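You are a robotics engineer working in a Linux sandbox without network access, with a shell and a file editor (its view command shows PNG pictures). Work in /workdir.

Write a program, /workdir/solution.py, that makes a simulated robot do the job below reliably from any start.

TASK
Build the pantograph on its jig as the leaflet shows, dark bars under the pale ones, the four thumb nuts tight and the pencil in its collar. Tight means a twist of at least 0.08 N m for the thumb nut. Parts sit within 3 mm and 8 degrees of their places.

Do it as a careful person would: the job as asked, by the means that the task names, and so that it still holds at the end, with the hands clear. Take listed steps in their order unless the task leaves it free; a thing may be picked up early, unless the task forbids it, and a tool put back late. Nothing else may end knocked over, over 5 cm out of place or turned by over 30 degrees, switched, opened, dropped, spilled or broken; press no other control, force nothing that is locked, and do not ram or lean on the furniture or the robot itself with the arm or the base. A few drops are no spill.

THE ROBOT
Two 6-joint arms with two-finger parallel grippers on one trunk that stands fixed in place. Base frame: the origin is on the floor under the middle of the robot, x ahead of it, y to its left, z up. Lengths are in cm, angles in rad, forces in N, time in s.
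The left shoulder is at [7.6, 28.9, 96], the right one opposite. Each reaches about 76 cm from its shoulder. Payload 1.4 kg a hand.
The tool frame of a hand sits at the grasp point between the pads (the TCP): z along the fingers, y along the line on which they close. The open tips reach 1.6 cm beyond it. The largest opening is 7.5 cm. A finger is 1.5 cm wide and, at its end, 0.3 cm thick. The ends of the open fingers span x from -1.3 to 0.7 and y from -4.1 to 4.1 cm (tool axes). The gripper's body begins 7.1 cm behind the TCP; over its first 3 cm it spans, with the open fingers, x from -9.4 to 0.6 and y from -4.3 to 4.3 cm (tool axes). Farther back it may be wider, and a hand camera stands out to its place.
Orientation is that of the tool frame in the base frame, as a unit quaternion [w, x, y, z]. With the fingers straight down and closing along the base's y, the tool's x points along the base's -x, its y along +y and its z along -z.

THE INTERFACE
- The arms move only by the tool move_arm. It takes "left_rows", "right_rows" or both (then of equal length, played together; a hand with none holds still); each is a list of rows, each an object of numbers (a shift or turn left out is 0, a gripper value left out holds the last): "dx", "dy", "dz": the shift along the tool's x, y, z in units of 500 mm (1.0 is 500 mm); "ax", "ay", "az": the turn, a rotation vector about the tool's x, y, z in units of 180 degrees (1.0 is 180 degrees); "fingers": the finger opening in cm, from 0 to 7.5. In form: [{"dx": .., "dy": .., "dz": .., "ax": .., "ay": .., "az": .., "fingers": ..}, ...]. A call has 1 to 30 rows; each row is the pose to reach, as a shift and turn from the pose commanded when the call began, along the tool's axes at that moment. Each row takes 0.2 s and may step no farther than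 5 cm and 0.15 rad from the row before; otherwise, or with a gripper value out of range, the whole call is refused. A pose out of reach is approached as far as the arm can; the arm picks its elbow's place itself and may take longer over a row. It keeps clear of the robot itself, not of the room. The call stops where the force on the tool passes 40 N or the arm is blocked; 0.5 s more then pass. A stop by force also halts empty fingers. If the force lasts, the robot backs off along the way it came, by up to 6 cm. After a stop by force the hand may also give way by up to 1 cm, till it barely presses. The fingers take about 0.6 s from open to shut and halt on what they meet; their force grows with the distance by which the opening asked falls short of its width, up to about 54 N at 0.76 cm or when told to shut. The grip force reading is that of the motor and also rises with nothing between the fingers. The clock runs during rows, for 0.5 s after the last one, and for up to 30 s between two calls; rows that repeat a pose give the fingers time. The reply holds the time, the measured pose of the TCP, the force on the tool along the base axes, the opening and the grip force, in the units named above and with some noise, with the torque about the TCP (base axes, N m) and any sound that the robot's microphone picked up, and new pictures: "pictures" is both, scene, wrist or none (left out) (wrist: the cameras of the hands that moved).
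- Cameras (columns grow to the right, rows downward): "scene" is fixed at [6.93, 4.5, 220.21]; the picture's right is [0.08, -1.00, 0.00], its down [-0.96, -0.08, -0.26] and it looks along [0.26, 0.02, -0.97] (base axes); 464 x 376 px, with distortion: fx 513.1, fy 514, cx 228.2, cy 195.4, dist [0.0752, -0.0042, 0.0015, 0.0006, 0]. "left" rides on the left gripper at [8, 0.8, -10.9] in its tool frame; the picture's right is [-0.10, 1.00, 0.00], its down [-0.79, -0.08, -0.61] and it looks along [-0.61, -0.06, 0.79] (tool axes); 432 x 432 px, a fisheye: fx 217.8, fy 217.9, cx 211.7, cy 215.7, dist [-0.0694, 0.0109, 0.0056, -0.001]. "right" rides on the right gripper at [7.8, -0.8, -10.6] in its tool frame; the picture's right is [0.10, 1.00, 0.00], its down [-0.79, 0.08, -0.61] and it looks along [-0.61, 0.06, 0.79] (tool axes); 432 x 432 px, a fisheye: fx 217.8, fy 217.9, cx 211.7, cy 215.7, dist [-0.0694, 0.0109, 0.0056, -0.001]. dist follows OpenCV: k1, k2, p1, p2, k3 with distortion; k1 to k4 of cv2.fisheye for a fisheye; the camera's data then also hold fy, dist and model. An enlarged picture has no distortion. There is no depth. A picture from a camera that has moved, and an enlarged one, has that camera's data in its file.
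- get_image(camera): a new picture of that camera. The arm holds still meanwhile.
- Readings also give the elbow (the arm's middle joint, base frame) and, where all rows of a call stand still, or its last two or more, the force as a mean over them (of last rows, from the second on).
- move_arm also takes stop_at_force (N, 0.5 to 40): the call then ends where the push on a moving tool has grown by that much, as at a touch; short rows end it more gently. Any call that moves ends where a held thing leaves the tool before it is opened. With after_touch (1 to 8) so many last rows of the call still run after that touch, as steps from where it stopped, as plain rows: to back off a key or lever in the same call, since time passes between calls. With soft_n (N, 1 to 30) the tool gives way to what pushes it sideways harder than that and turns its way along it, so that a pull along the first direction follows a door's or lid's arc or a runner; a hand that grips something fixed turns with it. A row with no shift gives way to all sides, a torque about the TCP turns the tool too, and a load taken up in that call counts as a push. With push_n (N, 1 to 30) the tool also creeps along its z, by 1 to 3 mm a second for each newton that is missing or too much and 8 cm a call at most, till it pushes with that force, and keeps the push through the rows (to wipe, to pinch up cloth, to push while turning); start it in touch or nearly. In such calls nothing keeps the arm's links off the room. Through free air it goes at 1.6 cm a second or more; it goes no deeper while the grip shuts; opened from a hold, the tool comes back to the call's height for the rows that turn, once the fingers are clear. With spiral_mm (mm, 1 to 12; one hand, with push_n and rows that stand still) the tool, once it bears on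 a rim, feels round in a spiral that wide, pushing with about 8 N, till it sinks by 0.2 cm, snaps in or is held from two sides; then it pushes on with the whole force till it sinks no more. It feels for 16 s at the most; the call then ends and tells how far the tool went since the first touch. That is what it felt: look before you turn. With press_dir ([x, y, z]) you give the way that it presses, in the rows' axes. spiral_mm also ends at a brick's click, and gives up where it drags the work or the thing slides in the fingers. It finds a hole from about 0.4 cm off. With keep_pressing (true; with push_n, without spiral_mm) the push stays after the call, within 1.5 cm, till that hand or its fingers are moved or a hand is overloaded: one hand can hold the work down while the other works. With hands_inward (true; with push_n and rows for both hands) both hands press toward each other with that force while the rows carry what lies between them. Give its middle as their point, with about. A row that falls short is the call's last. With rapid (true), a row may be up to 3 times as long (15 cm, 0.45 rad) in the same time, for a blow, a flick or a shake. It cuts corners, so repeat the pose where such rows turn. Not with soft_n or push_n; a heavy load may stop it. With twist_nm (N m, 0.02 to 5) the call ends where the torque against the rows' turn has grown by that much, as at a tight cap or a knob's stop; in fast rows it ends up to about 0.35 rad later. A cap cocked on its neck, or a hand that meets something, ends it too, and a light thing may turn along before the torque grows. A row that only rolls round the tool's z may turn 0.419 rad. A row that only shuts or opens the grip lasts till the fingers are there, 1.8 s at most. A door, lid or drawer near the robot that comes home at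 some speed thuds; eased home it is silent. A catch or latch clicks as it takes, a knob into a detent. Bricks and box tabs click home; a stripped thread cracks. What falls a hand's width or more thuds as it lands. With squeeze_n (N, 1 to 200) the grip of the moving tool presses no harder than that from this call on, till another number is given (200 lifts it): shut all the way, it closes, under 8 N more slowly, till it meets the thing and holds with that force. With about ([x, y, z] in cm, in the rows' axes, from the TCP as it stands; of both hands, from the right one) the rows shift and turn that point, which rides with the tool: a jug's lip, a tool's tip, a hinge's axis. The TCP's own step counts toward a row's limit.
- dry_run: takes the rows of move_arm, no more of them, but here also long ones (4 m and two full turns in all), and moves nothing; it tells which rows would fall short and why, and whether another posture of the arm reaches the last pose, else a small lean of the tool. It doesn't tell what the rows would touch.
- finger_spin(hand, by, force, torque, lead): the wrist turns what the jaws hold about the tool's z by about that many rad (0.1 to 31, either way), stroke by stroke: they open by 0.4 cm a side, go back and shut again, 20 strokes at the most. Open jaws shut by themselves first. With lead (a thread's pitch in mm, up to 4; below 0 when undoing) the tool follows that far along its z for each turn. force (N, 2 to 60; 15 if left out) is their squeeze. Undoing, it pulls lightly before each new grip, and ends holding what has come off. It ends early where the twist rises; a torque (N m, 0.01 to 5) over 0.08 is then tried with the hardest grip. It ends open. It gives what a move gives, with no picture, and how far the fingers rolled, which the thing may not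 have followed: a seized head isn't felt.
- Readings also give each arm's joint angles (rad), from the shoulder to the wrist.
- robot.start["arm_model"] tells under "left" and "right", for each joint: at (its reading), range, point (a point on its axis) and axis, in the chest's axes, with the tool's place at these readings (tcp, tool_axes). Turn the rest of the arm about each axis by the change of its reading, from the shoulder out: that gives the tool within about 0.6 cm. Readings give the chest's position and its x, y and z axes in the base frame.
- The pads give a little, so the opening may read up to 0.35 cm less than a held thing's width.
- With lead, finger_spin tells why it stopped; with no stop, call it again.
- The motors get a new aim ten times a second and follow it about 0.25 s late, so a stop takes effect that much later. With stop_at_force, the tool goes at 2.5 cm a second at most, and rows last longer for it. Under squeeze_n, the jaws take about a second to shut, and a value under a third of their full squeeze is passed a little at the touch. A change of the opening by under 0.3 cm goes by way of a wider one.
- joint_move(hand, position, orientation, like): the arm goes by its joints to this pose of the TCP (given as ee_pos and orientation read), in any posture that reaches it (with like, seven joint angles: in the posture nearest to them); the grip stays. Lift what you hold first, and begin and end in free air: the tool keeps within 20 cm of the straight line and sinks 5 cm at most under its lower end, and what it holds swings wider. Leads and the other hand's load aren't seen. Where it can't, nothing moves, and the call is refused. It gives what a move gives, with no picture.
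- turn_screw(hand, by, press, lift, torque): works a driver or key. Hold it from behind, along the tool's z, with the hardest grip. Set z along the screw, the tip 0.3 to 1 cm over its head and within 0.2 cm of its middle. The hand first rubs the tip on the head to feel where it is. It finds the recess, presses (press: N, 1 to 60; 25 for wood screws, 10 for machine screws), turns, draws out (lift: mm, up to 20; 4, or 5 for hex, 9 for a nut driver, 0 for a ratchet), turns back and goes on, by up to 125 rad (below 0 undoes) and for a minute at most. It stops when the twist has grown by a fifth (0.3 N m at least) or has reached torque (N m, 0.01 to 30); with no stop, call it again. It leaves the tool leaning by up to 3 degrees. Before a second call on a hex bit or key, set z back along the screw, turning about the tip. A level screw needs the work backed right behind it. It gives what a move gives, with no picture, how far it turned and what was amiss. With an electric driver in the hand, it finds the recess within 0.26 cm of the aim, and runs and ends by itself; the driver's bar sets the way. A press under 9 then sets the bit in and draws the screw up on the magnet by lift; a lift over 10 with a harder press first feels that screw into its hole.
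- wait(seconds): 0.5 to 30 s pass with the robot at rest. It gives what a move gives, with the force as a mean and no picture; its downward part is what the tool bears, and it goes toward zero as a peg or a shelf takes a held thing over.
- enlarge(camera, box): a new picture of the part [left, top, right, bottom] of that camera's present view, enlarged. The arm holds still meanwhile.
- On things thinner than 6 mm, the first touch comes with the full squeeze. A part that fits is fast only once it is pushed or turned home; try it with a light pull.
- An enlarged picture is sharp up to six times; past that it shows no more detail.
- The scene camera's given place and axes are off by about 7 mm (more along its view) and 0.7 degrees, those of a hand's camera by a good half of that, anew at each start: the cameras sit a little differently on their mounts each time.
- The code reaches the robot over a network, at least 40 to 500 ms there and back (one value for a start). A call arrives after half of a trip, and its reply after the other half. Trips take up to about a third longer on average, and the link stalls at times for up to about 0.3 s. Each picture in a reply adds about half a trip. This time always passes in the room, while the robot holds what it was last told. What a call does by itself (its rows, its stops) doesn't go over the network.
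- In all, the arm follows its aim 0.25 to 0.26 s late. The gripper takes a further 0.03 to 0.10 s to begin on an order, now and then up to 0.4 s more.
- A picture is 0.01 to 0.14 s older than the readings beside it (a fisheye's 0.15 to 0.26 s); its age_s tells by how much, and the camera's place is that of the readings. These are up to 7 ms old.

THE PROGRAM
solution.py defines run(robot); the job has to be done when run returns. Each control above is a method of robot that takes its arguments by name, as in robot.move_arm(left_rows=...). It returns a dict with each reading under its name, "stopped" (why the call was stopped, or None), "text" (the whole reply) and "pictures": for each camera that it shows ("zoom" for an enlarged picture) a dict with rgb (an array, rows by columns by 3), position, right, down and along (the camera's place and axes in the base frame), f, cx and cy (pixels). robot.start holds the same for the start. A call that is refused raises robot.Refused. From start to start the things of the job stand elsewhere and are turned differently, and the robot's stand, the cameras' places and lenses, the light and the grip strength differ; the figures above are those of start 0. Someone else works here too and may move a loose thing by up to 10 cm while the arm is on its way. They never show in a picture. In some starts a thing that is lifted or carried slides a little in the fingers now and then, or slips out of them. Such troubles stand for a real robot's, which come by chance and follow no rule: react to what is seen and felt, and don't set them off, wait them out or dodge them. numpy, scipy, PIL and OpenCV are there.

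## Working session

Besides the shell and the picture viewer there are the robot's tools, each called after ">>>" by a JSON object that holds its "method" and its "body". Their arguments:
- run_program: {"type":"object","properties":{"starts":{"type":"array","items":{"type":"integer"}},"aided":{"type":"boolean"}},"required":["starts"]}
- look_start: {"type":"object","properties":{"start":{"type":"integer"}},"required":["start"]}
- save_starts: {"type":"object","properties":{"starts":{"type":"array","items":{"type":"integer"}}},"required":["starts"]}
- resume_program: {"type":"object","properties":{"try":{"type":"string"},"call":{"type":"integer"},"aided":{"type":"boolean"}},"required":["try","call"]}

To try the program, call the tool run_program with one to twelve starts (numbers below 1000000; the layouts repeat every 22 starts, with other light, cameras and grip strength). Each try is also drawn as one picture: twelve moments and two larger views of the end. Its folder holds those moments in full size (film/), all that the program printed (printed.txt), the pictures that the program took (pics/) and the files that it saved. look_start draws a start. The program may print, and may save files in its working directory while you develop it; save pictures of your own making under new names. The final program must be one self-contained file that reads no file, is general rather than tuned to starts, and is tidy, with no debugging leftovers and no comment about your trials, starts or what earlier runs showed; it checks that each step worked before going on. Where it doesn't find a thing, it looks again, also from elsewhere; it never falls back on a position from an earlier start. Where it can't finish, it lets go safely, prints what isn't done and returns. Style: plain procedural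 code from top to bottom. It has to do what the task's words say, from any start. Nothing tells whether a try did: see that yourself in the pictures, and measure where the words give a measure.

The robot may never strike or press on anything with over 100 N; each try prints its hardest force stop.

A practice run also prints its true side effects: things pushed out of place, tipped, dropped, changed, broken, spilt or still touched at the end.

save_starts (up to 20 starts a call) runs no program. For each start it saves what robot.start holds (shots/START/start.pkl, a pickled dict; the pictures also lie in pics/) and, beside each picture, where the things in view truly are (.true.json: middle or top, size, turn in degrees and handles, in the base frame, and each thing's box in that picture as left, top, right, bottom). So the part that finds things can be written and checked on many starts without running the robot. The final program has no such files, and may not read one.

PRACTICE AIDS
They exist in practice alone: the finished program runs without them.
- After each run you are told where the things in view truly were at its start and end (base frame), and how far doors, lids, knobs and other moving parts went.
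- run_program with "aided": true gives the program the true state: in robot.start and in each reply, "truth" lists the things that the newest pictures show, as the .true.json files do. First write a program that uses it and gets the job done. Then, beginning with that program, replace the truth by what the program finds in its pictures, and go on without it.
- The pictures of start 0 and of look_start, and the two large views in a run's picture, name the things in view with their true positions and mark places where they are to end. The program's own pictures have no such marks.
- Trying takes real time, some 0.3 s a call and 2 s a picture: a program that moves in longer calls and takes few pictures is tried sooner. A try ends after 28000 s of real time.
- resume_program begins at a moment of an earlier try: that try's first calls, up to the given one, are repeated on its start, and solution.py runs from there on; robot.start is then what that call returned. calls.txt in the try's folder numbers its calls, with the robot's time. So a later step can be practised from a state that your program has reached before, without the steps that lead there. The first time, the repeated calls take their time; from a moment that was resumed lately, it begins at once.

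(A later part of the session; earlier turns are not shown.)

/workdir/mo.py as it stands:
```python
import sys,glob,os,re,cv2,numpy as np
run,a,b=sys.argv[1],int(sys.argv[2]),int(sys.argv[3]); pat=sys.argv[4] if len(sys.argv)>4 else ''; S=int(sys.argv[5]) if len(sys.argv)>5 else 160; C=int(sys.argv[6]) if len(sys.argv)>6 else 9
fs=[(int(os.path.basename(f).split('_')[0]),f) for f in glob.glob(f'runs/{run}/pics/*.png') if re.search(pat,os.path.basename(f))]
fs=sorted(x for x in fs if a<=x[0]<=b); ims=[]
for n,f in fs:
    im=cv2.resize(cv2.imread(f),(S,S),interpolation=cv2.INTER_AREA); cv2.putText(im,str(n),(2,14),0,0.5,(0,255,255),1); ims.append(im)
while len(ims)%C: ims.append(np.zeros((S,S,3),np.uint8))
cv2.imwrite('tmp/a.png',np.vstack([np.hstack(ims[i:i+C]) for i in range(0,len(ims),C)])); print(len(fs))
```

```bash
cd /workdir; cat src/70_work.py src/90_run.py
```

```text
# ---------------------------------------------------------------- picking and placing

def grips_well(hand, width):
    return -min(0.45, 0.6 * width) < arms[hand]["opening"] - width < 0.15


def keep_in_sight(hand, name):
    if not look_at(hand, name):
        forget(name)
        raise Mishap(name + " isn't where it was")


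def pick(hand, name, grip, cost):
    kind = things[name]["kind"]
    park(other(hand))
    travel(hand, backed(hand, where(name) @ grip, 8), WIDTHS[kind] + 1.5)
    look_round(hand)
    keep_in_sight(hand, name)
    expect(check_ends(hand, name) if kind in BARS else check_rest(hand, name), name + " lies otherwise than it seemed")
    expect(stance_cost(hand, where(name) @ grip, WIDTHS[kind] + 1.4, surroundings(name, where(name))) < cost + 45,
           name + " can't be taken this way")
    glide(hand, raised(where(name) @ grip, {"post": 3.6, "pencil": 3.0}.get(kind, 2.2)))
    keep_in_sight(hand, name)
    glide(hand, raised(where(name) @ grip, 0.1), step=0.7)
    look_at(hand, name)
    home_in(hand, where(name) @ grip, (0, 0, 1.2), (0.18, 0.18, 0.12, 2, 2, 3), tries=4)
    shut(hand, 200)
    expect(grips_well(hand, 0.6 if by_stud(kind, grip) else WIDTHS[kind]), name + " isn't in the fingers")
    hand_over(name, hand, at_pads(name, hand, spread(0.07, 0.3, 0.04, 3, 0.7, 5)))
    tell(name, hand, inv(grip), at_pads(name, hand, spread(9, 0.06, 9, 0.7, 90, 1)))
    arms[hand].update(holds=name, tries=0)
    glide(hand, raised(where(hand), 5 if kind == "pencil" else 3), step=1.0, touching=True)
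    expect(arms[hand]["opening"] > 0.25, name + " has slipped out")
    look_at(hand, name)


def withdraw(hand):
    glide(hand, raised(where(hand), 2), backed(hand, where(hand), 5))
    aim_anew(hand)
    look_round(hand)


def let_go(hand):
    release(hand, WIDTHS[things[arms[hand]["holds"]]["kind"]] + 1.4)
    arms[hand]["holds"] = None


def lay_down(hand, place=None):
    """Sets down what a hand holds at a place or, if that doesn't suit, wherever there is room."""
    name = arms[hand]["holds"]
    kind, maps, options = things[name]["kind"], surroundings(name, pose()), []
    elsewhere = itertools.islice(resting_places(name, RESTS[kind][:2]), 250)
    for T in itertools.chain([] if place is None else [place], elsewhere):
        cost, turn = best_stance(hand, kind, T, where(hand, name), maps)
        options.append((cost, T @ turn))
        if cost < (np.inf if T is place else 15):
            break
    cost, T = min(options, key=lambda option: option[0], default=(np.inf, None))
    expect(np.isfinite(cost), "no room to set down " + name)
    park(other(hand))
    travel(hand, backed(hand, T @ where(hand, name), 4))
    look_round(hand)
    look_at(hand, name)
    glide(hand, raised(T @ where(hand, name), 1.0))
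    glide(hand, raised(T @ where(hand, name), -0.3), step=0.4, touching=True)
    hand_over(name, None, along_axes(T, spread(0.1, 0.1, 0.2, 3, 3, 2)))
    tell(name, None, T, along_axes(T, spread(9, 9, 0.02, 0.2, 0.2, 90)))
    let_go(hand)
    withdraw(hand)
    keep_in_sight(hand, name)


def drag(name):
    """Slides a part that can't be gripped where it lies into the open, with the shut fingertips on top of it."""
    hand, touch, way = plan_drag(name)
    park(other(hand))
    travel(hand, backed(hand, where(name) @ touch, 6), 3)
    look_round(hand)
    keep_in_sight(hand, name)
    glide(hand, raised(where(name) @ touch, 2))
    keep_in_sight(hand, name)
    T = where(name) @ touch
    glide(hand, raised(T, 0.5), step=0.3, fingers=0)
    home_in(hand, raised(T, 0.5), (0, 0, 1.2), (0.18, 0.18, 0.2, 3, 3, 5), tries=3)
    lower_by_shoulder(hand, where(hand)[2, 3] - T[2, 3] + 0.7)
    pressed = raised(where(hand), -0.3 - 1.6 * (norm(T[:2, 3] - arms[hand]["base"][:2, 3]) / 70) ** 2)
    glide(hand, pressed, shift(*way) @ pressed, step=0.4, touching=True)
    withdraw(hand)


def shift_block(name):
    """Slides the pencil's block a little aside if it stands between a part and the arm. Tells whether it did."""
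    if not {"block", "pencil"} <= set(things) - {name}:
        return False
    place = where(name)[:3, 3]
    hand = nearer_hand(place)
    line = upright(place, bearing(hand, place))
    beyond, beside, _ = apply(inv(line), where("block")[:3, 3])
    offset = 3.5 * np.sign(beside - cell["block_offset"] @ line[:3, 1]) * line[:3, 1]
    way = shift(*(offset - cell["block_offset"]))
    maps = [relief(["block", "pencil"], margin, place[0]) for margin in (0.25, 1.0)]

    def at(tilt, height=0.0):
        return pinch(where("block")[:3, 3] + [0, 0, 2.4 + height], bearing(hand, where("block")[:3, 3]), tilt)

    cost, tilt = min((stance_cost(hand, at(tilt), 6.2, maps) + stance_cost(hand, way @ at(tilt), 6.2, maps), tilt)
                     for tilt in TILTS)
    free = maps[0][map_cells(apply(way @ where("block"), circle(2.2, 0)))].max() < TABLE + 0.1
    if not (-16 < beyond < 0 and abs(beside) < 6 and norm(way[:3, 3]) > 2 and cost < 25 and free):
        return False
    park(other(hand))
    travel(hand, at(tilt, 8), 6.2)
    for height in (2.5, 0):
        expect(look_at(hand, "block"), "the pencil's block isn't where it was")
        glide(hand, at(tilt, height), step=1.0)
    home_in(hand, at(tilt), (0, 0, 1.2), (0.3, 0.3, 0.3, 3, 3, 4), tries=3)
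    shut(hand, 20)
    expect(grips_well(hand, 4.4), "the pencil's block isn't in the fingers")
    cell["block_offset"] = offset
    glide(hand, way @ where(hand), step=0.4, touching=True)
    say('BLOCK', way[:3, 3], state(hand))
    release(hand, 6.2)
    glide(hand, raised(where(hand), 8))
    forget("pencil")
    search(cell.pop("last_seen"), lambda: "pencil" in things)
    return True


# ---------------------------------------------------------------- mounting

def seat_of(kind, points):
    """A part's place on the jig; for a nut, where it rests on its thread."""
    a, b = POINTS[points[0]], POINTS[points[-1]]
    heights = {"post": SOCKET_FLOOR, "nut": NUT_LOOSE, "pencil": BOARD}
    height = heights.get(kind, SOCKET_FLOOR + BLOCK + BAR * ("pale" in kind))
    return upright([*(a + b) / 2, height], np.arctan2(*(b - a)[::-1]))


def off_seat(name, points):
    """How far, at the most, a part is beside and above its seat."""
    kind = things[name]["kind"]
    holes = np.array([[(k - (len(points) - 1) / 2) * PITCH, 0, 0] for k in range(len(points))])
    T, seat = where(name, "jig"), seat_of(kind, points)
    off = apply(T, holes * np.sign(T[:3, 0] @ seat[:3, 0])) - apply(seat, holes)
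    return norm(off[:, :2], axis=1).max(), off[:, 2].max()


def studs_under(kind, points):
    return [] if kind == "post" else [cell["mounted"]["post", (point,)] for point in points if point in SOCKETS]


def entry(kind, points, seat):
    """The pose of a part where it just begins to go into its seat (a pose on the jig), or over its studs."""
    T = where("jig") @ seat
    if kind == "post":
        return raised(T, BOARD - SOCKET_FLOOR - 0.03)
    if kind == "pencil":
        return pose(T[:3, :3], apply(where("long pale bar"), (PITCH, 0, 1.5)))
    tops = np.array([apply(where(post), (0, 0, STUD)) for post in studs_under(kind, points)])
    places = apply(where("jig"), [[*POINTS[point], 0] for point in points if point in SOCKETS])
    a, b = tops[-1] - tops[0], places[-1] - places[0]
    turn = np.arctan2(np.cross(b, a)[2], a @ b)
    return upright(tops.mean(0), turn) @ shift(*-places.mean(0)[:2], -T[2, 3]) @ T


def insert(hand, name, points, seat):
    """Brings a held part into its seat; where it meets an edge, it is rocked, or lifted and set in anew."""
    kind, studs = things[name]["kind"], studs_under(things[name]["kind"], points)
    tolerance, above, stages, play = {
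        "post": ((0.06, 0.06, 0.15, 1.5, 1.5, 2), 0.45, (0,), 0.3),
        "nut": ((0.06, 0.06, 0.15, 1.5, 1.5, 20), 0.35, (0,), 0.2),
        "pencil": ((0.1, 0.1, 0.2, 1, 1, 20), 0.9, (2.2, 0.6), 0.4)}.get(
        kind, ((0.05, 0.05, 0.15, 1.0, 1.0, 0.45), 0.4, (1.0, 0), 0.4))
    middle = np.mean([POINTS[point] for point in points if point in SOCKETS or kind == "pencil"], 0)
    middle = apply(inv(seat), [*middle, seat[2, 3]])
    socket = points[0] if kind == "post" else None
    outward = upright((0, 0, 0), bearing(hand, (where("jig") @ seat)[:3, 3]))

    def goal(aside=(0, 0)):
        return shift(*apply(outward, [*aside, 0])) @ entry(kind, points, seat) @ where(hand, name)

    def sinks(aside, height):
        depth = entry(kind, points, seat)[2, 3] - (where("jig") @ seat)[2, 3] - height
        glide(hand, raised(goal(aside), -depth - 0.35), step=0.3, touching=True)
        say('stage', height, np.round(off_seat(name, points), 2), state(hand))
        if off_seat(name, points)[1] > height + 0.7 * play:
            rock(hand)
        if height == stages[-1]:
            loosen("jig", 0.02 * stray("jig"))
            look_round(hand)
            if kind in BARS:
                look_at(hand, name)
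        beside, over = off_seat(name, points)
        say('sunk', height, np.round([beside, over], 2), state(hand), truth_near(kind, where(name)[:3, 3]))
        return beside < 0.45 and over < height + play

    travel(hand, backed(hand, goal(), 3.5))
    for aside in ((0, 0), (-0.05, 0), (0.1, 0), (0, 0.1), (0, -0.1), (-0.15, 0)):
        loosen(name, 0.04 * stray(name))
        expect(look_round(hand, socket), "the jig isn't where it was")
        expect(look_at(hand, name), name + " has moved in the fingers")
        for post in studs:
            loosen(post, spread(0.02, 0.02, 0.01, 0.5, 0.5, 1))
            look_at(hand, post, strays=(0,))
        if kind == "pencil":
            observe(hand, "long pale bar", close_up(hand, entry(kind, points, seat)[:3, 3], 4), (0,))
        expect(leeway(joints_for(hand, goal())) > -0.08, "the seat is out of reach with this grip")
        glide(hand, raised(goal(aside), above + 1.0))
        glide(hand, raised(goal(aside), above + 0.1), step=0.5)
        look_round(hand, socket)
        if kind in BARS:
            look_at(hand, name)
        for _ in range(3):
            before = arms[hand]["aim"]
            home_in(hand, goal(aside), apply(where(name, hand), middle), tolerance, above, 5)
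            if before is arms[hand]["aim"]:
                break
            look_round(hand)
        lower_by_shoulder(hand, apply(where(name), middle)[2] - entry(kind, points, seat)[2, 3] + 0.3)
        say('lowered', aside, difference(where(name), entry(kind, points, seat)), state(hand))
        if all(sinks(aside, height) for height in stages):
            return
        glide(hand, raised(where(hand), goal()[2, 3] + above + 1.0 - where(hand)[2, 3]), backed(hand, goal(), 3.5),
              step=0.5, touching=True)
    raise Mishap(name + " doesn't go in")


def confirm(hand, step):
    """Checks, if need be from further places, that a mounted part sits in its seat; if not, it counts as loose."""
    name, seen = cell["mounted"][step], False
    place = (where("jig") @ seat_of(*step))[:2, 3]
    for offset in (None, (0, 0), (-6, 14), (-6, -14)):
        if offset:
            hand = overlook(place + offset)
            look_round(hand)
        if look_at(hand, name):
            seen = True
            beside, over = off_seat(name, step[1])
            say('confirm', name, np.round([beside, over], 2), truth_near(step[0], where(name)[:3, 3]))
            if beside < 0.45 and over < 0.4:
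                return hand
    del cell["mounted"][step]
    if seen:
        hand_over(name, None, stray(name) / 4)
    else:
        forget(name)
    raise Mishap(name + " isn't in its seat")


def forget_all_near(place):
    """Drops the loose parts round a place from the belief, the nearest last, so that they get a closer look."""
    loose = [(norm(where(name)[:3, 3] - place), name) for name, thing in things.items()
             if thing["kind"] in WIDTHS and thing["carrier"] is None]
    for distance, name in sorted(loose, reverse=True):
        if distance < 12:
            forget(name)


def mount(step):
    """Takes a part one move further toward its seat."""
    kind, points = step
    seat = seat_of(kind, points)
    hand = next((hand for hand in HANDS if arms[hand]["holds"]), None)
    if hand is None:
        def loose():
            return [name for name, thing in things.items() if thing["kind"] == kind and thing["carrier"] is None]

        search(where("jig")[:2, 3], loose)
        expect(loose(), f"no {kind} is to be seen")
        plans = [plan_move(name, where("jig") @ seat) for name in loose()]
        plan = min(plans, key=lambda plan: plan["cost"] - 20 * on_board(where(plan["name"])[:3, 3]))
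        say('PLAN', step, plan['key'], round(plan['cost'], 1), 'tilt', np.degrees(lean(where(plan['name']) @ plan['grip'])).round(), plan['grip'][:3, 3], None if plan['stop'] is None else untwist(plan['stop']))
        hand, name, hopeless = plan["hand"], plan["name"], np.isinf(plan["cost"])
        cell["used"].update([name, plan["key"]])
        if plan["to_grip"] > 15 and shift_block(name):
            return None
        dragged = plan["to_grip"] > 45 and cell["used"][name] > (1 if hopeless else 3) and attempt(drag, name)
        if dragged or hopeless:
            forget_all_near(where(name)[:3, 3])
            raise Mishap(name + " couldn't be gripped where it lay")
        pick(hand, name, plan["grip"], plan["cost"])
        if plan["stop"] is not None:
            return lay_down(hand, plan["stop"])
    name, place = arms[hand]["holds"], where("jig") @ seat
    park(other(hand))
    cost, turn = best_stance(hand, kind, place, where(hand, name), surroundings(name, place))
    arms[hand]["tries"] += 1
    if things[name]["kind"] != kind or not np.isfinite(cost) or (arms[hand]["tries"] > 2 and kind != "pencil"):
        return lay_down(hand)
    insert(hand, name, points, seat @ turn)
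    let_go(hand)
    doubts = {"post": spread(0.04, 0.04, 0.01, 0.2, 0.2, 1.5), "nut": spread(0.06, 0.06, 0.05, 1, 1, 1),
              "pencil": spread(0.12, 0.12, 0.05, 1.5, 1.5, 1)}
    put(name, kind, "jig", seat @ turn, doubts.get(kind, spread(0.06, 0.06, 0.03, 0.5, 0.2, 0.3)))
    cell["mounted"][step] = name
    withdraw(hand)
    confirm(hand, step)


# ---------------------------------------------------------------- the nuts

FIRM = 0.23      # N m: a reading of the twist that is well over 0.08 even with the joints' friction taken off
ASTRIDE = 5.0    # the opening of the fingers between two strokes


def screwed(step):
    """How far a step's nut is screwed on: not at all, "caught" by some two turns, or "tight"."""
    return step in cell["mounted"] and things[cell["mounted"][step]].get("screwed")


def stroke_plan(name, post):
    """The hand, its tilt and the first and last yaw of the best stroke that it can turn a nut by."""
    place = where(name)[:2, 3]
    maps = [relief([name, post], 0.5)] * 2
    strokes = []
    for hand, tilt in itertools.product(HANDS, TILTS):
        yaws = bearing(hand, place) + np.radians(np.arange(120, -121, -4))
        poses = [pinch([*place, TABLE + NUT_TIGHT + 0.35], yaw, tilt) for yaw in yaws]
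        clear = [stance_cost(hand, T, ASTRIDE, maps) < 15 for T in poses]
        for bend, worth in ((0.2, 1.0), (0.05, 0.55)):
            free = [leeway(joints_for(hand, T) - [0, 0, bend, 0, 0, 0]) > 0.03 for T in poses]
            for usable, run in itertools.groupby(zip(np.logical_and(clear, free), yaws), lambda pair: pair[0]):
                run = [yaw for _, yaw in run]
                if usable and len(run) > 5:
                    strokes.append((worth * (run[0] - run[-1]) * (1 - 0.8 * abs(tilt)), hand, tilt, run[0], run[-1]))
    expect(strokes, name + " can't be turned where it is")
    return max(strokes)[1:]


def tighten(step):
    """Turns a nut stroke by stroke till it is down on the bar and resists, then tries it with twice the twist asked.

    So low, a fingertip could lever the bar's other end off a bare stud. Till all nuts have caught, it stops early.
    """
    name, all_caught = cell["mounted"][step], all(screwed(nut) for nut in NUTS if nut != step)
    hand, tilt, first, last = stroke_plan(name, studs_under(*step)[0])
    say('strokes', hand, np.degrees([tilt, first, last]))

    def gap():
        return where(name, "jig")[2, 3] - NUT_TIGHT

    def at(yaw, height=0.0):
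        over_bar = np.clip(gap() + 0.38, 0.55, 0.95) + height
        return pinch([*where(name)[:2, 3], where("jig")[2, 3] + NUT_TIGHT + over_bar], yaw, tilt)

    def approach():
        travel(hand, backed(hand, at(first), 4), ASTRIDE)
        expect(look_round(hand) and look_at(hand, name), name + " isn't to be seen on its post")
        glide(hand, at(first, 1.8), at(first, 0.1), step=0.8)
        look_round(hand)
        look_at(hand, name)

    def swing(start, end, pace, dip, **options):
        yaws = np.linspace(start, end, 2 + int(abs(end - start) / pace))
        poses = [at(yaw, -dip * min(abs(yaw - start), 1)) for yaw in yaws]
        return follow(hand, [arms[hand]["joints"]] + through(hand, poses), rapid=True, **options)

    def turn(end, pace, squeeze, torque):
        """Grips, turns till a torque is reached, lets go and goes back. Tells how the stroke ended."""
        if norm(difference(at(first), where(hand))[:3]) > 1.5:
            approach()
        home_in(hand, at(first), (0, 0, 1.2), (0.25, 0.25, 0.2, 2.5, 2.5, 20), tries=3)
        shut(hand, squeeze)
        expect(grips_well(hand, WIDTHS["nut"]), name + " isn't between the fingers")
        reply = swing(first, end, min(pace, 0.22 / (1 + 1.2 * abs(tilt))), 0.15, touching=True, twist_nm=torque)
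        held = grips_well(hand, WIDTHS["nut"])
        turned = (first - yaw_of(where(hand)[:, 1:]) + np.pi / 2 + 0.5) % (2 * np.pi) - 0.5
        say('turned', round(turned, 2), gap().round(2), difference(where(hand), at(first - turned))[:3].round(2), state(hand), reply[hand + '_ft_torque'], reply[hand + '_finger_force'], truth_near('nut', where(name)[:3, 3]))
        release(hand, ASTRIDE)
        drop = np.clip(gap(), 0, THREAD * max(turned, 0) / (2 * np.pi))
        hand_over(name, "jig", spread(0.015, 0.015, drop / 2, 0.3, 0.3, 0), raised(where(name), -drop))
        loosen("jig", 0.005 * stray("jig"))
        if held and not reply["stopped"] and reply[hand + "_ft_torque"][2] < FIRM:
            swing(first - turned, first, 0.36 / (1 + 3 * abs(tilt)), 0)
            return "free"
        withdraw(hand)
        return "firm" if held and "torque" in (reply["stopped"] or "torque") else "slipped"

    park(other(hand))
    for stroke in range(int(55 / (first - last)) + 3):
        if stroke % 4 == 3:
            look_round(hand)
            look_at(hand, name)
        ending = turn(last, 0.22, 22, 0.2) if gap() > 0.3 else turn(last, 0.14, 38, 0.11)
        down = ending != "free" and gap() < 0.25
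        tight = down and any(turn(max(first - 0.6, last), 0.11, 45, 0.16) == "firm" for _ in range(3))
        if tight or (gap() < 0.42 and not all_caught):
            break
    if not tight:
        withdraw(hand)
    confirm(hand, step)
    expect(gap() < (0.3 if tight else 0.53), name + " isn't far enough down its thread")
    expect(tight or not all_caught, name + " isn't tight yet")
    things[name]["screwed"] = "tight" if tight else "caught"


# ---------------------------------------------------------------- the job

def calibrate(hand):
    """Looks at the fingers and the jig from three places, which tells the errors of an arm and its camera."""
    park(other(hand))
    away = where("jig")[:2, 3] - arms[hand]["base"][:2, 3]
    for reach, height, yaw, opening in ((-14, 18, 0, 6.0), (-8, 14, 0.7, 3.0), (-12, 13, -0.7, 4.5)):
        place = arms[hand]["base"][:2, 3] + unit(away) * np.clip(norm(away) + reach, 24, 56 + reach)
        travel(hand, pinch([*place, TABLE + height], np.arctan2(away[1], away[0]) + yaw, 0.2), opening)
        observe(hand, hand, close_up(hand, apply(where(hand), (0, 0, -1)), 2.5 + opening / 2), (0,))
        expect(look_round(hand) or look_at(hand, "jig") or yaw, "the jig isn't where it was")


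def survey():
    for hand in HANDS:
        aim_anew(hand)
        glide(hand, parking(hand), step=4)
    find_jig(np.array([48.0, 0.0]))
    for hand in HANDS:
        calibrate(hand)
    search(where("jig")[:2, 3], lambda: not missing())


def clear_hands():
    """Sees what the hands still hold, and lifts them out of the work."""
    for hand, arm in arms.items():
        low = where(hand)[2, 3] < TABLE + 12
        if arm["holds"]:
            shut(hand, 200)
            if arm["opening"] < 0.25:
                forget(arm["holds"])
                arm["holds"] = None
        elif low:
            release(hand, min(arm["opening"] + 1.4, max(arm["opening"], 3.8)))
        if low:
            glide(hand, raised(where(hand), 3), backed(hand, where(hand), 7), touching=True)
        attempt(aim_anew, hand)


def take_stock():
    """Checks from above where the jig is and that the uppermost parts on it are in place; seeks what was lost."""
    hand = overlook(where("jig")[:2, 3])
    if not look_at(hand, "jig"):
        hand = find_jig(where("jig")[:2, 3])
    for k, step in enumerate(STEPS):
        covered = any(set(step[1]) & set(later[1]) for later in STEPS[k + 1:] if later in cell["mounted"])
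        if step in cell["mounted"] and not covered:
            hand = confirm(hand, step)
    if "last_seen" in cell:
        search(cell.pop("last_seen"), lambda: not missing())


def inspect_bars():
    """Checks that the upper bars still lie on their studs under the nuts."""
    hand = nearer_hand(where("jig")[:3, 3])
    for step in BARS.items():
        if "pale" in step[0]:
            hand = confirm(hand, step)


def undone():
    """The steps that are left, in the order in which to take them."""
    steps = [step for step in STEPS if step not in cell["mounted"] or (step in NUTS and screwed(step) != "tight")]
    return sorted(steps, key=lambda step: (step[0] == "pencil", screwed(step) == "caught"))


def attempt(action, *arguments):
    """Does something and tells whether it worked."""
    try:
        action(*arguments)
    except (Mishap, cell["robot"].Refused) as trouble:
        print("Trouble:", str(trouble).split(";")[0])
        say("TROUBLE", trouble)
        return False
    return True


def build():
    tries = dict.fromkeys(STEPS, 0)
    while undone() and tries[undone()[0]] < 12:
        step = undone()[0]
        tries[step] += 1
        if not attempt(tighten if step in cell["mounted"] else mount, step) or not undone():
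            any(attempt(clear_hands) and attempt(take_stock) for _ in range(4))


def run(robot):
    begin(robot)
    if any(attempt(survey) for _ in range(3)):
        build()
    if not undone():
        attempt(inspect_bars)
    for hand, arm in arms.items():
        if arm["holds"] and not attempt(lay_down, hand):
            attempt(clear_hands)
        attempt(park, hand)
    for kind, points in undone():
        print("Not done:", kind, "at", " and ".join(points))
```

```bash
cd /workdir; sed -n 145,240p runs/029_start257/say.txt | cut -c1-260; ls runs/029_start257/pics | awk -F_ '$1>=236 && $1<=375' | tr '\n' ' '
```

```text
[216 342s] PLAN ('long dark bar', ('anchor', 'left', 'apex')) ('long dark bar', 'left', 21) 0.7 tilt 8.0 [-2.993  0.     1.721] None
[219 355s]   obs l jig   met [0.74 0.74 0.74] d [-0.01 -0.26 -0.01] [-0.   0.1 -0.2] chi 1.7 at [56.03  6.76 73.99]
[220 355s]   obs l long dark bar   met [0.76 0.76 0.76] d [-0.04  0.04  0.  ] [ 0.2 -0.2  0.1] chi 0.9 at [54.08 39.07 75.51]
[222 355s] ends long dark bar 2 [0.9  0.4  0.37]
[225 358s]   obs l long dark bar   met [0.74 0.74 0.74] d [-0.    0.07 -0.  ] [ 0.3 -0.2  0.1] chi 2.8 at [54.08 39.07 75.51]
[228 361s]   obs l long dark bar   met [0.76 0.76 0.76] d [-0.01 -0.01  0.01] [ 0.1 -0.1 -0. ] chi 0.7 at [54.07 39.07 75.51]
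[228 361s]   home left 0 nudges 0.7 from [-0.11 -0.13 -0.02] to [-0.11 -0.13 -0.02] [ 0.1  0.3 -0.3]
[232 365s]   obs l long dark bar   met [0.81 0.81 0.81] d [ 0.01 -0.    0.02] [ 0.3  0.  -0.3] chi 0.6 at [53.88 39.35 78.09]
[234 370s]   obs l jig   met [0.7 0.7 0.7] d [-0.09 -0.03 -0.09] [-0.1 -0.   0.1] chi 0.9 at [56.03  6.75 73.99]
[235 370s]   obs l long dark bar   met [0.79 0.79 0.79] d [-0.  0.  0.] [ 0.1 -0.   0. ] chi 0.6 at [55.78 13.91 83.08]
[236 370s]   obs l post 3   met [0.65] d [ 0.06 -0.12  0.15] [-0.1  0.2  0.1] chi 1.5 at [56.57 14.56 75.2 ]
[237 370s]   obs l post 0   met [0.63] d [0.06 0.01 0.03] [-0.  -0.1 -0.1] chi 1.3 at [64.54  6.66 75.2 ]
[240 374s]   obs l jig   met [0.68 0.68 0.68] d [-0.02 -0.05 -0.03] [-0.   0.1 -0.1] chi 0.8 at [56.03  6.76 73.99]
[241 374s]   obs l long dark bar   met [0.76 0.76 0.76] d [-0.  0. -0.] [0.1 0.  0.1] chi 1.0 at [56.41 14.63 80.03]
[246 383s]   home left 5 nudges 4.9 from [ 0.19 -0.05 -0.25] to [-0.4   0.05 -0.59] [ 0.1  1.3 -0.2]
[247 383s]   obs l jig   met [0.7  0.7  0.71] d [ 0.    0.01 -0.04] [ 0.   0.1 -0.1] chi 1.0 at [56.03  6.77 73.99]
[251 390s]   home left 4 nudges 1.0 from [-0.4   0.05 -0.62] to [-0.09  0.06 -0.53] [ 0.4  0.6 -0. ]
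[252 390s]   obs l jig   met [0.67 0.67 0.67] d [0.   0.03 0.08] [ 0.1 -0.   0.1] chi 1.5 at [56.02  6.77 73.99]
[255 395s]   home left 3 nudges 0.5 from [-0.07  0.06 -0.47] to [-0.11  0.04 -0.33] [ 0.3  0.7 -0.1]
[256 395s]   obs l jig   met [0.65 0.66 0.66] d [-0.   -0.    0.06] [-0.  -0.   0.1] chi 1.6 at [56.02  6.76 73.99]
[258 400s] lowered (0, 0) [-0.313  0.157 -0.856  0.001  0.01   0.002] lag [ 0.1  0.5 -0.7  0.  -0.2  0.2] F [-3.6, 0.2, -0.2] w 1.87
[259 402s] stage 1.0 [0.33 1.08] lag [-0.1  0.8 -0.3 -0.8  0.1 -0.2] F [-2.4, -0.4, 1.3] w 1.87
[259 402s] sunk 1.0 [0.33 1.08] lag [-0.1  0.8 -0.3 -0.8  0.1 -0.2] F [-2.4, -0.4, 1.3] w 1.87 ([55.9, 14.9], [78.1, 79.6], -44.0, 2)
[260 404s] stage 0 [0.3  0.94] lag [-0.2  1.3  0.7 -2.3  0.4  0.3] F [2.1, -1.4, 5.1] w 1.87
[262 408s]   obs l jig   met [0.64 0.64 0.64] d [-0.02 -0.04 -0.08] [-0.1 -0.   0.1] chi 1.1 at [56.02  6.76 73.99]
[263 408s]   obs l long dark bar  STRAY1 met [0.54 0.73 0.73] d [-0.02  0.02 -0.1 ] [0.1 2.4 0.4] chi 1.5 at [56.64 14.53 78.01]
[263 408s] sunk 0 [0.1  0.83] lag [-0.1  2.   0.6 -1.2  0.2  0.3] F [-3.5, 2.2, 2.8] w 1.87 ([56.3, 14.8], [77.6, 79.1], -44.0, 2)
[265 413s]   obs l jig   met [0.71 0.71 0.71] d [0.02 0.02 0.02] [-0.  -0.1  0.1] chi 0.8 at [56.02  6.76 73.99]
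[266 413s]   obs l long dark bar   met [0.78 0.78 0.77] d [-0.  0. -0.] [ 0.1 -0.   0. ] chi 0.3 at [55.69 14.71 83.08]
[267 413s]   obs l post 3   met [0.47] d [-0.   -0.01 -0.02] [0.2 0.1 0. ] chi 0.6 at [56.56 14.58 75.2 ]
[268 413s]   obs l post 0   met [0.35] d [-0.03  0.04 -0.05] [0.  0.1 0.1] chi 0.5 at [64.52  6.68 75.19]
[271 418s]   obs l jig   met [0.65 0.65 0.65] d [-0.13  0.05  0.02] [ 0. -0.  0.] chi 2.8 at [56.03  6.77 73.99]
[272 418s]   obs l long dark bar   met [0.77 0.77 0.77] d [-0. -0. -0.] [0.1 0.  0. ] chi 0.2 at [56.47 14.85 80.51]
[277 427s]   home left 5 nudges 2.9 from [ 0.02 -0.28 -0.74] to [-0.24  0.16 -0.35] [0.4 0.5 0. ]
[278 427s]   obs l jig   met [0.61 0.63 0.63] d [ 0.07 -0.08  0.04] [-0.   0.  -0.2] chi 3.3 at [56.03  6.76 73.99]
[283 435s]   home left 5 nudges 4.1 from [-0.3   0.1  -0.32] to [ 0.11 -0.01 -0.34] [ 0.3 -0.4  0. ]
[284 435s]   obs l jig   met [0.7 0.7 0.7] d [ 0.04 -0.02  0.03] [ 0. -0. -0.] chi 1.3 at [56.03  6.77 73.99]
[287 441s]   home left 3 nudges 0.6 from [ 0.09 -0.04 -0.32] to [-0.07  0.   -0.36] [ 0.5 -0.1 -0. ]
[288 441s]   obs l jig   met [0.71 0.71 0.71] d [-0.04  0.02  0.02] [0. 0. 0.] chi 1.1 at [56.03  6.77 73.99]
[290 445s] lowered (-0.05, 0) [-0.356  0.022 -0.613 -0.004  0.019 -0.001] lag [-0.   0.6 -0.5 -0.   0.3  0.2] F [-3.1, 1.6, -0.7] w 1.87
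[291 447s] stage 1.0 [0.34 1.08] lag [-0.2  0.5  0.5 -1.5 -0.2 -0. ] F [1.7, -0.6, 3.0] w 1.87
[291 447s] sunk 1.0 [0.34 1.08] lag [-0.2  0.5  0.5 -1.5 -0.2 -0. ] F [1.7, -0.6, 3.0] w 1.87 ([55.9, 14.9], [78.0, 79.6], -44.0, 2)
[292 450s] stage 0 [0.32 0.99] lag [-0.2  1.1  1.5 -3.  -0.2  0.4] F [0.5, -1.0, 5.0] w 1.87
[294 454s]   obs l jig   met [0.67 0.67 0.68] d [ 0.17 -0.11 -0.1 ] [-0.1  0.1 -0.1] chi 3.3 at [56.    6.73 73.99]
[295 454s]   obs l long dark bar  STRAY1 met [0.55 0.75 0.75] d [-0.02  0.01 -0.11] [0.  2.5 0.1] chi 0.9 at [56.34 14.57 78.32]
[295 454s] sunk 0 [0.25 1.29] lag [ 0.   2.2  1.4 -2.7  0.1  0.3] F [-1.4, 0.0, 4.6] w 1.87 ([56.0, 14.9], [77.8, 79.6], -44.0, 3)
[297 459s]   obs l jig   met [0.71 0.71 0.71] d [-0.14  0.13 -0.  ] [0.1 0.  0.2] chi 2.6 at [56.    6.73 73.99]
[298 459s]   obs l long dark bar   met [0.77 0.77 0.77] d [ 0. -0.  0.] [-0.  -0.1  0. ] chi 0.2 at [55.52 14.67 82.82]
[299 459s]   obs l post 3   met [0.55] d [ 0.01 -0.05  0.03] [ 0.3 -0.1 -0.4] chi 0.9 at [56.53 14.56 75.19]
[300 459s]   obs l post 0 UNSEEN  met [0.] d [0. 0. 0.] [-0.  0.  0.] chi 0.0 at [64.5   6.64 75.19]
[303 463s]   obs l jig   met [0.67 0.68 0.68] d [-0.01 -0.02 -0.03] [-0.  0. -0.] chi 0.7 at [56.    6.73 73.99]
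[304 463s]   obs l long dark bar   met [0.75 0.75 0.75] d [ 0.  0. -0.] [0. 0. 0.] chi 0.2 at [56.48 14.61 80.12]
[309 472s]   home left 5 nudges 0.6 from [ 0.15 -0.08 -0.35] to [-0.11  0.06 -0.49] [ 0.2  0.3 -0.1]
[310 472s]   obs l jig   met [0.63 0.63 0.63] d [0.01 0.   0.03] [ 0.   0.  -0.1] chi 1.1 at [56.    6.73 73.99]
[310 472s]   home left 0 nudges 0.6 from [-0.1   0.04 -0.47] to [-0.1   0.04 -0.47] [ 0.2  0.3 -0.1]
[312 476s] lowered (0.1, 0) [ 0.348 -0.125 -0.05  -0.003 -0.002  0.001] lag [-0.1  0.5  0.3  0.2 -0.2 -0.2] F [-2.3, 0.7, 0.1] w 1.87
[313 479s] stage 1.0 [0.95 2.04] lag [-0.2  0.8  1.  -0.1 -0.3  0.3] F [-0.2, -0.4, 4.8] w 1.87
[314 483s] sunk 1.0 [0.94 2.01] lag [-0.1  2.   1.  -0.1 -0.4  0.1] F [2.7, -0.7, 6.2] w 1.87 ([57.0, 14.5], [78.9, 80.4], -45.0, 2)
[316 487s]   obs l jig   met [0.7 0.7 0.7] d [-0.02  0.03 -0.04] [ 0.  0. -0.] chi 0.9 at [56.    6.73 73.99]
[317 487s]   obs l long dark bar   met [0.77 0.77 0.77] d [-0.   -0.    0.03] [-0.  -0.4 -0.1] chi 1.0 at [55.76 14.79 83.01]
[318 487s]   obs l post 3 UNSEEN  met [0.16] d [ 0.02 -0.05  0.06] [ 0.8 -0.8 -0. ] chi 1.5 at [56.54 14.57 75.19]
[319 487s]   obs l post 0 UNSEEN  met [0.12] d [ 0.01 -0.02  0.02] [-0.  -0.1 -0. ] chi 0.2 at [64.5   6.64 75.19]
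[322 491s]   obs l jig   met [0.63 0.63 0.63] d [-0.02 -0.01  0.01] [-0.  0. -0.] chi 0.6 at [56.    6.74 73.99]
[323 491s]   obs l long dark bar   met [0.76 0.76 0.76] d [-0.  0.  0.] [-0.  0. -0.] chi 0.4 at [56.6  14.68 80.38]
[328 500s]   home left 5 nudges 1.1 from [-0.02 -0.01 -0.64] to [-0.06 -0.02 -0.23] [ 0.1  0.  -0. ]
[329 500s]   obs l jig   met [0.64 0.64 0.63] d [-0.02 -0.    0.05] [-0.  0. -0.] chi 0.9 at [56.    6.74 73.99]
[330 502s]   home left 1 nudges 1.1 from [-0.06 -0.02 -0.19] to [-0.05 -0.   -0.23] [ 0.1  0.1 -0. ]
[331 502s]   obs l jig   met [0.63 0.63 0.63] d [-0.01 -0.02  0.04] [-0.  0. -0.] chi 1.2 at [56.    6.74 73.99]
[331 502s]   home left 0 nudges 1.2 from [-0.06 -0.   -0.22] to [-0.06 -0.   -0.22] [ 0.1  0.1 -0. ]
[334 509s] lowered (0, 0.1) [ 0.113  0.104  0.05  -0.002  0.001  0.003] lag [ 0.1  1.1  0.1 -0.3  0.2 -0.2] F [-4.0, 0.8, 1.0] w 1.87
[335 511s] stage 1.0 [0.94 1.97] lag [-0.1  0.7  1.4 -0.3 -0.1  0.2] F [-2.5, 1.0, 3.9] w 1.87
[336 516s] sunk 1.0 [0.92 1.92] lag [-0.1  1.8  1.3 -0.2 -0.1  0.2] F [-0.9, -0.2, 5.0] w 1.87 ([57.1, 14.8], [78.9, 80.4], -44.0, 2)
[338 519s]   obs l jig   met [0.69 0.69 0.69] d [ 0.1  -0.04 -0.04] [-0.1  0.  -0.1] chi 1.9 at [56.    6.73 73.99]
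[339 519s]   obs l long dark bar   met [0.77 0.77 0.77] d [ 0.   -0.    0.03] [-0.  -0.5 -0. ] chi 0.9 at [55.86 14.92 83.09]
[340 519s]   obs l post 3 UNSEEN  met [0.] d [ 0.   -0.04  0.04] [ 0.1 -0.1 -0. ] chi 0.6 at [56.54 14.56 75.19]
[341 519s]   obs l post 0 UNSEEN  met [0.11] d [-0.01  0.01 -0.01] [0.  0.  0.1] chi 0.1 at [64.5   6.64 75.19]
[344 524s]   obs l jig   met [0.68 0.68 0.68] d [0.07 0.03 0.  ] [ 0.1 -0.1  0. ] chi 1.1 at [56.    6.73 73.99]
[345 524s]   obs l long dark bar   met [0.77 0.78 0.78] d [-0.    0.    0.01] [-0.  -0.1 -0. ] chi 0.5 at [56.18 14.6  79.89]
[350 532s]   home left 5 nudges 0.5 from [ 0.32 -0.15 -0.11] to [-0.1   0.04 -0.38] [0.6 0.3 0. ]
[351 532s]   obs l jig   met [0.71 0.71 0.71] d [-0.08  0.03 -0.05] [-0.   0.   0.1] chi 2.8 at [56.    6.73 73.99]
[356 541s]   home left 5 nudges 1.1 from [-0.08  0.11 -0.41] to [-0.2   0.02 -0.54] [0.2 0.6 0.1]
[357 541s]   obs l jig   met [0.63 0.63 0.63] d [ 0.   -0.03  0.  ] [-0.1 -0.  -0. ] chi 0.9 at [56.    6.73 73.99]
[362 549s]   home left 5 nudges 1.6 from [-0.22  0.02 -0.55] to [-0.06  0.06 -0.53] [0.2 0.3 0.1]
[363 549s]   obs l jig   met [0.68 0.69 0.69] d [0.04 0.01 0.04] [-0.  -0.1 -0. ] chi 2.6 at [56.    6.73 73.99]
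[364 552s] lowered (0, -0.1) [-0.305  0.067 -0.689  0.003  0.017  0.   ] lag [-0.2 -0.  -0.1 -0.3  0.2 -0.2] F [-0.7, 0.0, -0.6] w 1.87
[365 554s] stage 1.0 [0.16 0.43] lag [-0.1 -0.   0.1 -0.3 -0.2 -0. ] F [2.2, -1.6, -0.4] w 1.87
[365 554s] sunk 1.0 [0.16 0.43] lag [-0.1 -0.   0.1 -0.3 -0.2 -0. ] F [2.2, -1.6, -0.4] w 1.87 ([56.1, 14.7], [78.0, 78.6], -44.0, 1)
[366 556s] stage 0 [0.08 0.16] lag [ 0.   0.6  0.5 -1.2 -0.1  0.3] F [1.0, -0.3, 2.3] w 1.87
[367 556s]   obs l jig   met [0.66 0.65 0.66] d [-0.06  0.03 -0.01] [0. 0. 0.] chi 1.2 at [56.01  6.74 73.99]
[368 556s]   obs l long dark bar   met [0.75 0.75 0.76] d [-0.01 -0.    0.01] [-0.  0. -0.] chi 0.3 at [56.55 14.5  77.78]
[368 556s] sunk 0 [0.09 0.18] lag [ 0.   0.6  0.5 -1.2 -0.1  0.3] F [1.0, -0.3, 2.3] w 1.87 ([56.2, 14.7], [77.7, 78.4], -44.0, 0)
[371 560s]   obs l jig   met [0.62 0.62 0.62] d [ 0.05  0.   -0.  ] [0. 0. 0.] chi 1.0 at [56.01  6.74 73.99]
[372 560s]   obs l long dark bar   met [0.69 0.7  0.58] d [ 0.08 -0.07  0.14] [ 0.4 -0.3 -0.2] chi 3.8 at [56.57 14.4  77.65]
[372 560s] confirm long dark bar [0.16 0.1 ] ([56.2, 14.7], [77.6, 78.5], -44.0, 4)
[372 560s] PLAN ('short dark bar', ('base', 'right')) ('short dark bar', 'left', 2) 0.9 tilt 16.0 [-0.288  0.     1.75 ] None
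[374 565s]   obs l jig   met [0.7  0.71 0.71] d [-0.09 -0.02 -0.03] [-0.  -0.   0.1] chi 0.7 at [56.    6.74 73.99]
241_right.json 241_right.png 245_right.json 245_right.png 248_right.json 248_right.png 249_zoom.json 249_zoom.png 253_left.json 253_left.png 254_zoom.json 254_zoom.png 255_zoom.json 255_zoom.png 256_zoom.json 256_zoom.png 258_left.json 258_left.png 259_zoom.json 259_zoom.png 261_left.json 261_left.png 262_zoom.json 262_zoom.png 265_left.json 265_left.png 266_zoom.json 266_zoom.png 269_left.json 269_left.png 270_zoom.json 270_zoom.png 271_zoom.json 271_zoom.png 272_zoom.json 272_zoom.png 275_left.json 275_left.png 276_zoom.json 276_zoom.png 282_left.json 282_left.png 288_left.json 288_left.png 292_left.json 292_left.png 298_left.json 298_left.png 299_zoom.json 299_zoom.png 302_left.json 302_left.png 303_zoom.json 303_zoom.png 304_zoom.json 304_zoom.png 305_zoom.json 305_zoom.png 308_left.json 308_left.png 309_zoom.json 309_zoom.png 315_left.json 315_left.png 322_left.json 322_left.png 326_left.json 326_left.png 332_left.json 332_left.png 333_zoom.json 333_zoom.png 336_left.json 336_left.png 337_zoom.json 337_zoom.png 338_zoom.json 338_zoom.png 339_zoom.json 339_zoom.png 342_left.json 342_left.png 343_zoom.json 343_zoom.png 349_left.json 349_left.png 356_left.json 356_left.png 357_zoom.json 357_zoom.png 358_zoom.json 358_zoom.png 359_zoom.json 359_zoom.png 362_left.json 362_left.png 363_zoom.json 363_zoom.png 369_left.json 369_left.png 371_left.json 371_left.png 
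```

```bash
cd /workdir; python3 mo.py 029_start257 236 375 '' 220 7; cat src/00_head.py src/50_look.py
```

```text
51
"""Builds the pantograph on its jig."""
import functools
import itertools
import time
from collections import Counter

import cv2
import numpy as np
from numpy.linalg import inv, norm
from scipy.linalg import block_diag
from scipy.spatial import ConvexHull
from scipy.spatial.transform import Rotation

TABLE = 74.0                      # height of the table top
PITCH = 11.2                      # from hole to hole in a bar
BOARD, SOCKET_FLOOR = 2.0, 1.2    # heights on the jig, above the table
BLOCK, STUD = 2.4, 4.55           # heights on a post
BAR = 0.6                         # thickness of a bar
NUT = 1.4                         # height of a nut
NUT_LOOSE, NUT_TIGHT = 5.4, 4.8   # its underside above the table, before and after it is screwed down
THREAD = 0.1                      # its way in one turn
PENCIL = 8.5                      # length of the pencil
POINTS = {name: np.array([7.8 * i, 8.037 * j + 0.5]) for name, (i, j) in dict(
    anchor=(-2, -1), left=(-1, 0), apex=(0, 1), right=(1, 0), ring=(2, -1), base=(0, -1)).items()}
SOCKETS = ("apex", "left", "right", "base")
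BARS = {"long dark bar": ("anchor", "left", "apex"), "short dark bar": ("base", "right"),
        "short pale bar": ("left", "base"), "long pale bar": ("apex", "right", "ring")}
NUTS = [("nut", (point,)) for point in SOCKETS]
STEPS = [("post", (point,)) for point in SOCKETS] + list(BARS.items()) + NUTS + [("pencil", ("ring",))]
WIDTHS = {"post": 1.6, "nut": 2.2, "pencil": 0.75, **dict.fromkeys(BARS, 2.0)}

# Colours, as logarithms of their ratios to the table's.
WOOD, DARK_WOOD = np.log([1.06, 0.93, 0.73]), np.log([0.60, 0.44, 0.40])
BLACK, STEEL = np.log([0.25, 0.24, 0.25]), np.log([0.72, 0.70, 0.68])
BRASS, RED = np.log([0.80, 0.62, 0.24]), np.log([0.90, 0.32, 0.25])


class Mishap(Exception):
    """A step didn't work as it should."""


def expect(condition, trouble):
    if not condition:
        raise Mishap(trouble)


# ---------------------------------------------------------------- looking

SEEN, SEEN_IN_HAND = 0.35, 0.25    # the share of a thing's edges that must be met for it to count as seen


def shape_of(name):
    kind = things[name]["kind"]
    if kind == "hand":
        return hand_shape(round(arms[name]["opening"], 2))
    return SHAPES.get("held post" if kind == "post" and things[name]["carrier"] in arms else kind)


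def picture(hand, box=None):
    """What a hand's camera sees, or a box of that enlarged, once the arm has come to rest."""
    if not cell["pictures"]:
        time.sleep(0.25)
    if (hand, box) not in cell["pictures"]:
        robot = cell["robot"]
        reply = robot.enlarge(camera=hand, box=list(box)) if box else robot.get_image(camera=hand)
        cell["pictures"][hand, box] = reply["pictures"]["zoom" if box else hand]
    return cell["pictures"][hand, box]


def close_up(hand, place, radius):
    """An enlarged picture round a place in the base frame, in a list that is empty if it is out of view."""
    lens = cell["robot"].start["pictures"][hand]
    point = apply(inv(where(hand + " camera")), place)
    pixel, size = project(lens, point), np.array(lens["rgb"].shape[1::-1])
    if point[2] < 1 or not in_picture(lens, pixel):
        return []
    half = np.clip(lens["f"] * radius / norm(point) / size[0], 1 / 12, 1 / 4) * size
    middle = np.clip(pixel, half, size - half)
    return [picture(hand, tuple(np.r_[middle - half, middle + half].astype(int).tolist()))]


def match(hand, name, pics, moved=0.0):
    """Fits a thing to pictures. Gives the share of its edges that are met, and what could be learnt."""
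    frame, H = relation(name, hand + " camera")
    view = unit(frame[:3, 3]) @ frame[:3, :3]
    noise = spread(0.012, 0.012, 0.012, 0.1, 0.1, 0.05)
    if things[name]["kind"] in ("jig", *BARS):
        noise[:3, :3] += np.outer(view, view) * (0.003 * norm(frame[:3, 3])) ** 2
    else:
        noise += block_diag(np.outer(view, view) * (0.01 * norm(frame[:3, 3])) ** 2, np.eye(3) * 0.007 ** 2)
    before = H @ cell["doubt"] @ H.T + noise + moved
    to_camera = inv(where(hand + " camera"))
    others = [(shape_of(body), to_camera @ where(body)) for body in things if body != name and shape_of(body)]
    found, after, met = fit(pics, frame, [(shape_of(name), pose())], others, before) if pics else (frame, before, 0.0)
    return met, (H, before, untwist(inv(frame) @ found), after)


def at_pads(name, hand, doubt):
    """A covariance given along the tool's axes between the fingertips, in a part's frame."""
    to_part = adjoint(where(hand, name) @ shift(0, 0, 1.2))
    return to_part @ doubt @ to_part.T


def stray(name):
    """The doubt about a thing that may have slid in the fingers, sit high on the jig or have been nudged."""
    thing = things[name]
    if thing["carrier"] in arms:
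        return at_pads(name, thing["carrier"], spread(0.15, 0.01, 0.15, 0.3, 3, 0.3))
    if thing["carrier"] == "jig":
        return spread(0.04, 0.04, 0.25, 1.5, 1.5, 0.5)
    if name == "jig":
        return spread(0.2, 0.2, 0.01, 0.02, 0.02, 0.7)
    return along_axes(where(name), spread(0.2, 0.2, 0.03, 0.5, 0.5, 3))


def observe(hand, name, pics, strays=(0, 1, 4)):
    """Learns a thing's pose from pictures, allowing that it has moved if it fits clearly better so. Is it seen?"""
    fits = []
    for size in strays:
        moved = stray(name) * size ** 2
        met, lesson = match(hand, name, pics, moved)
        surprise = lesson[2] @ inv(lesson[1]) @ lesson[2]
        fits.append((met - 0.09 * len(fits) - 0.004 * max(surprise - 20, 0), moved, lesson))
    score, moved, lesson = max(fits, key=lambda option: option[0])
    seen = score > (SEEN_IN_HAND if things[name]["carrier"] in arms else SEEN)
    if seen:
        loosen(name, moved)
        learn(*lesson)
    return seen


def pictures_of(hand, name):
    """The pictures that show a thing best from where a hand is."""
    kind = things[name]["kind"]
    if kind == "jig":
        return [picture(hand)] + close_up(hand, where(name)[:3, 3], 16)
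    if kind in BARS:
        near = np.clip(where(hand, name)[0, 3], -PITCH / 2, PITCH / 2) * (len(BARS[kind]) > 2)
        return [picture(hand)] + close_up(hand, apply(where(name), (near, 0, BAR)), 8)
    height, radius = {"post": (2.2, 3.2), "nut": (0.8, 2.6)}.get(kind, (4.5, 5.5))
    return close_up(hand, apply(where(name), (0, 0, height)), radius)


def look_at(hand, name, **options):
    return observe(hand, name, pictures_of(hand, name), **options)


def check_ends(hand, name):
    """A bar also fits a tick off, or end for end; close-ups of its ends settle that. Was the belief right?"""
    half = PITCH * (len(BARS[name]) - 1) / 2
    pics = [pic for x in (-half, half) for pic in close_up(hand, apply(where(name), (x, 0, 1)), 3.5)]
    options, shares = [upright((ticks * PITCH / 6, 0, 0), yaw) for yaw in (0, np.pi)[:3 - len(turns_of(name))]
                       for ticks in (0, -1, 1)], []
    for T in options:
        recast(name, T)
        shares.append(match(hand, name, pics, spread(0.2, 0.1, 0.2, 1, 1, 0.5))[0] - 0.06 * bool(shares))
        recast(name, inv(T))
    say('ends', name, len(pics), np.round(shares, 2))
    recast(name, options[np.argmax(shares)])
    if np.argmax(shares):
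        loosen(name, spread(0.3, 0.2, 0.3, 1, 1.5, 1))
        observe(hand, name, pics + [picture(hand)])
    return not np.argmax(shares)


def look_round(hand, point=None):
    """Takes the hand's bearings from the jig, with a close-up of one point, and notes where the table is bare."""
    pics = close_up(hand, apply(where("jig"), [*POINTS[point], BOARD]), 3.5) if point else []
    seen = observe(hand, "jig", [picture(hand)] + pics)
    if seen:
        maps, weight = from_above(hand, TABLE)
        cell["table"] += [maps["table"] * weight, weight]
    return seen
```

```bash
cd /workdir; python3 mo.py 029_start257 268 460 'zoom' 260 7; ls runs/029_start257/pics | awk -F_ '$1>=375 && $1<=470' | grep png | tr '\n' ' '
```

```text
34
379_left.png 380_zoom.png 381_zoom.png 382_zoom.png 385_left.png 386_zoom.png 392_left.png 399_left.png 405_left.png 409_left.png 410_zoom.png 413_left.png 414_zoom.png 416_left.png 417_zoom.png 418_zoom.png 419_zoom.png 422_left.png 423_zoom.png 425_left.png 426_zoom.png 432_left.png 433_zoom.png 435_left.png 436_zoom.png 437_zoom.png 438_zoom.png 441_left.png 442_zoom.png 448_left.png 455_left.png 458_left.png 464_left.png 465_zoom.png 468_left.png 469_zoom.png 
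```

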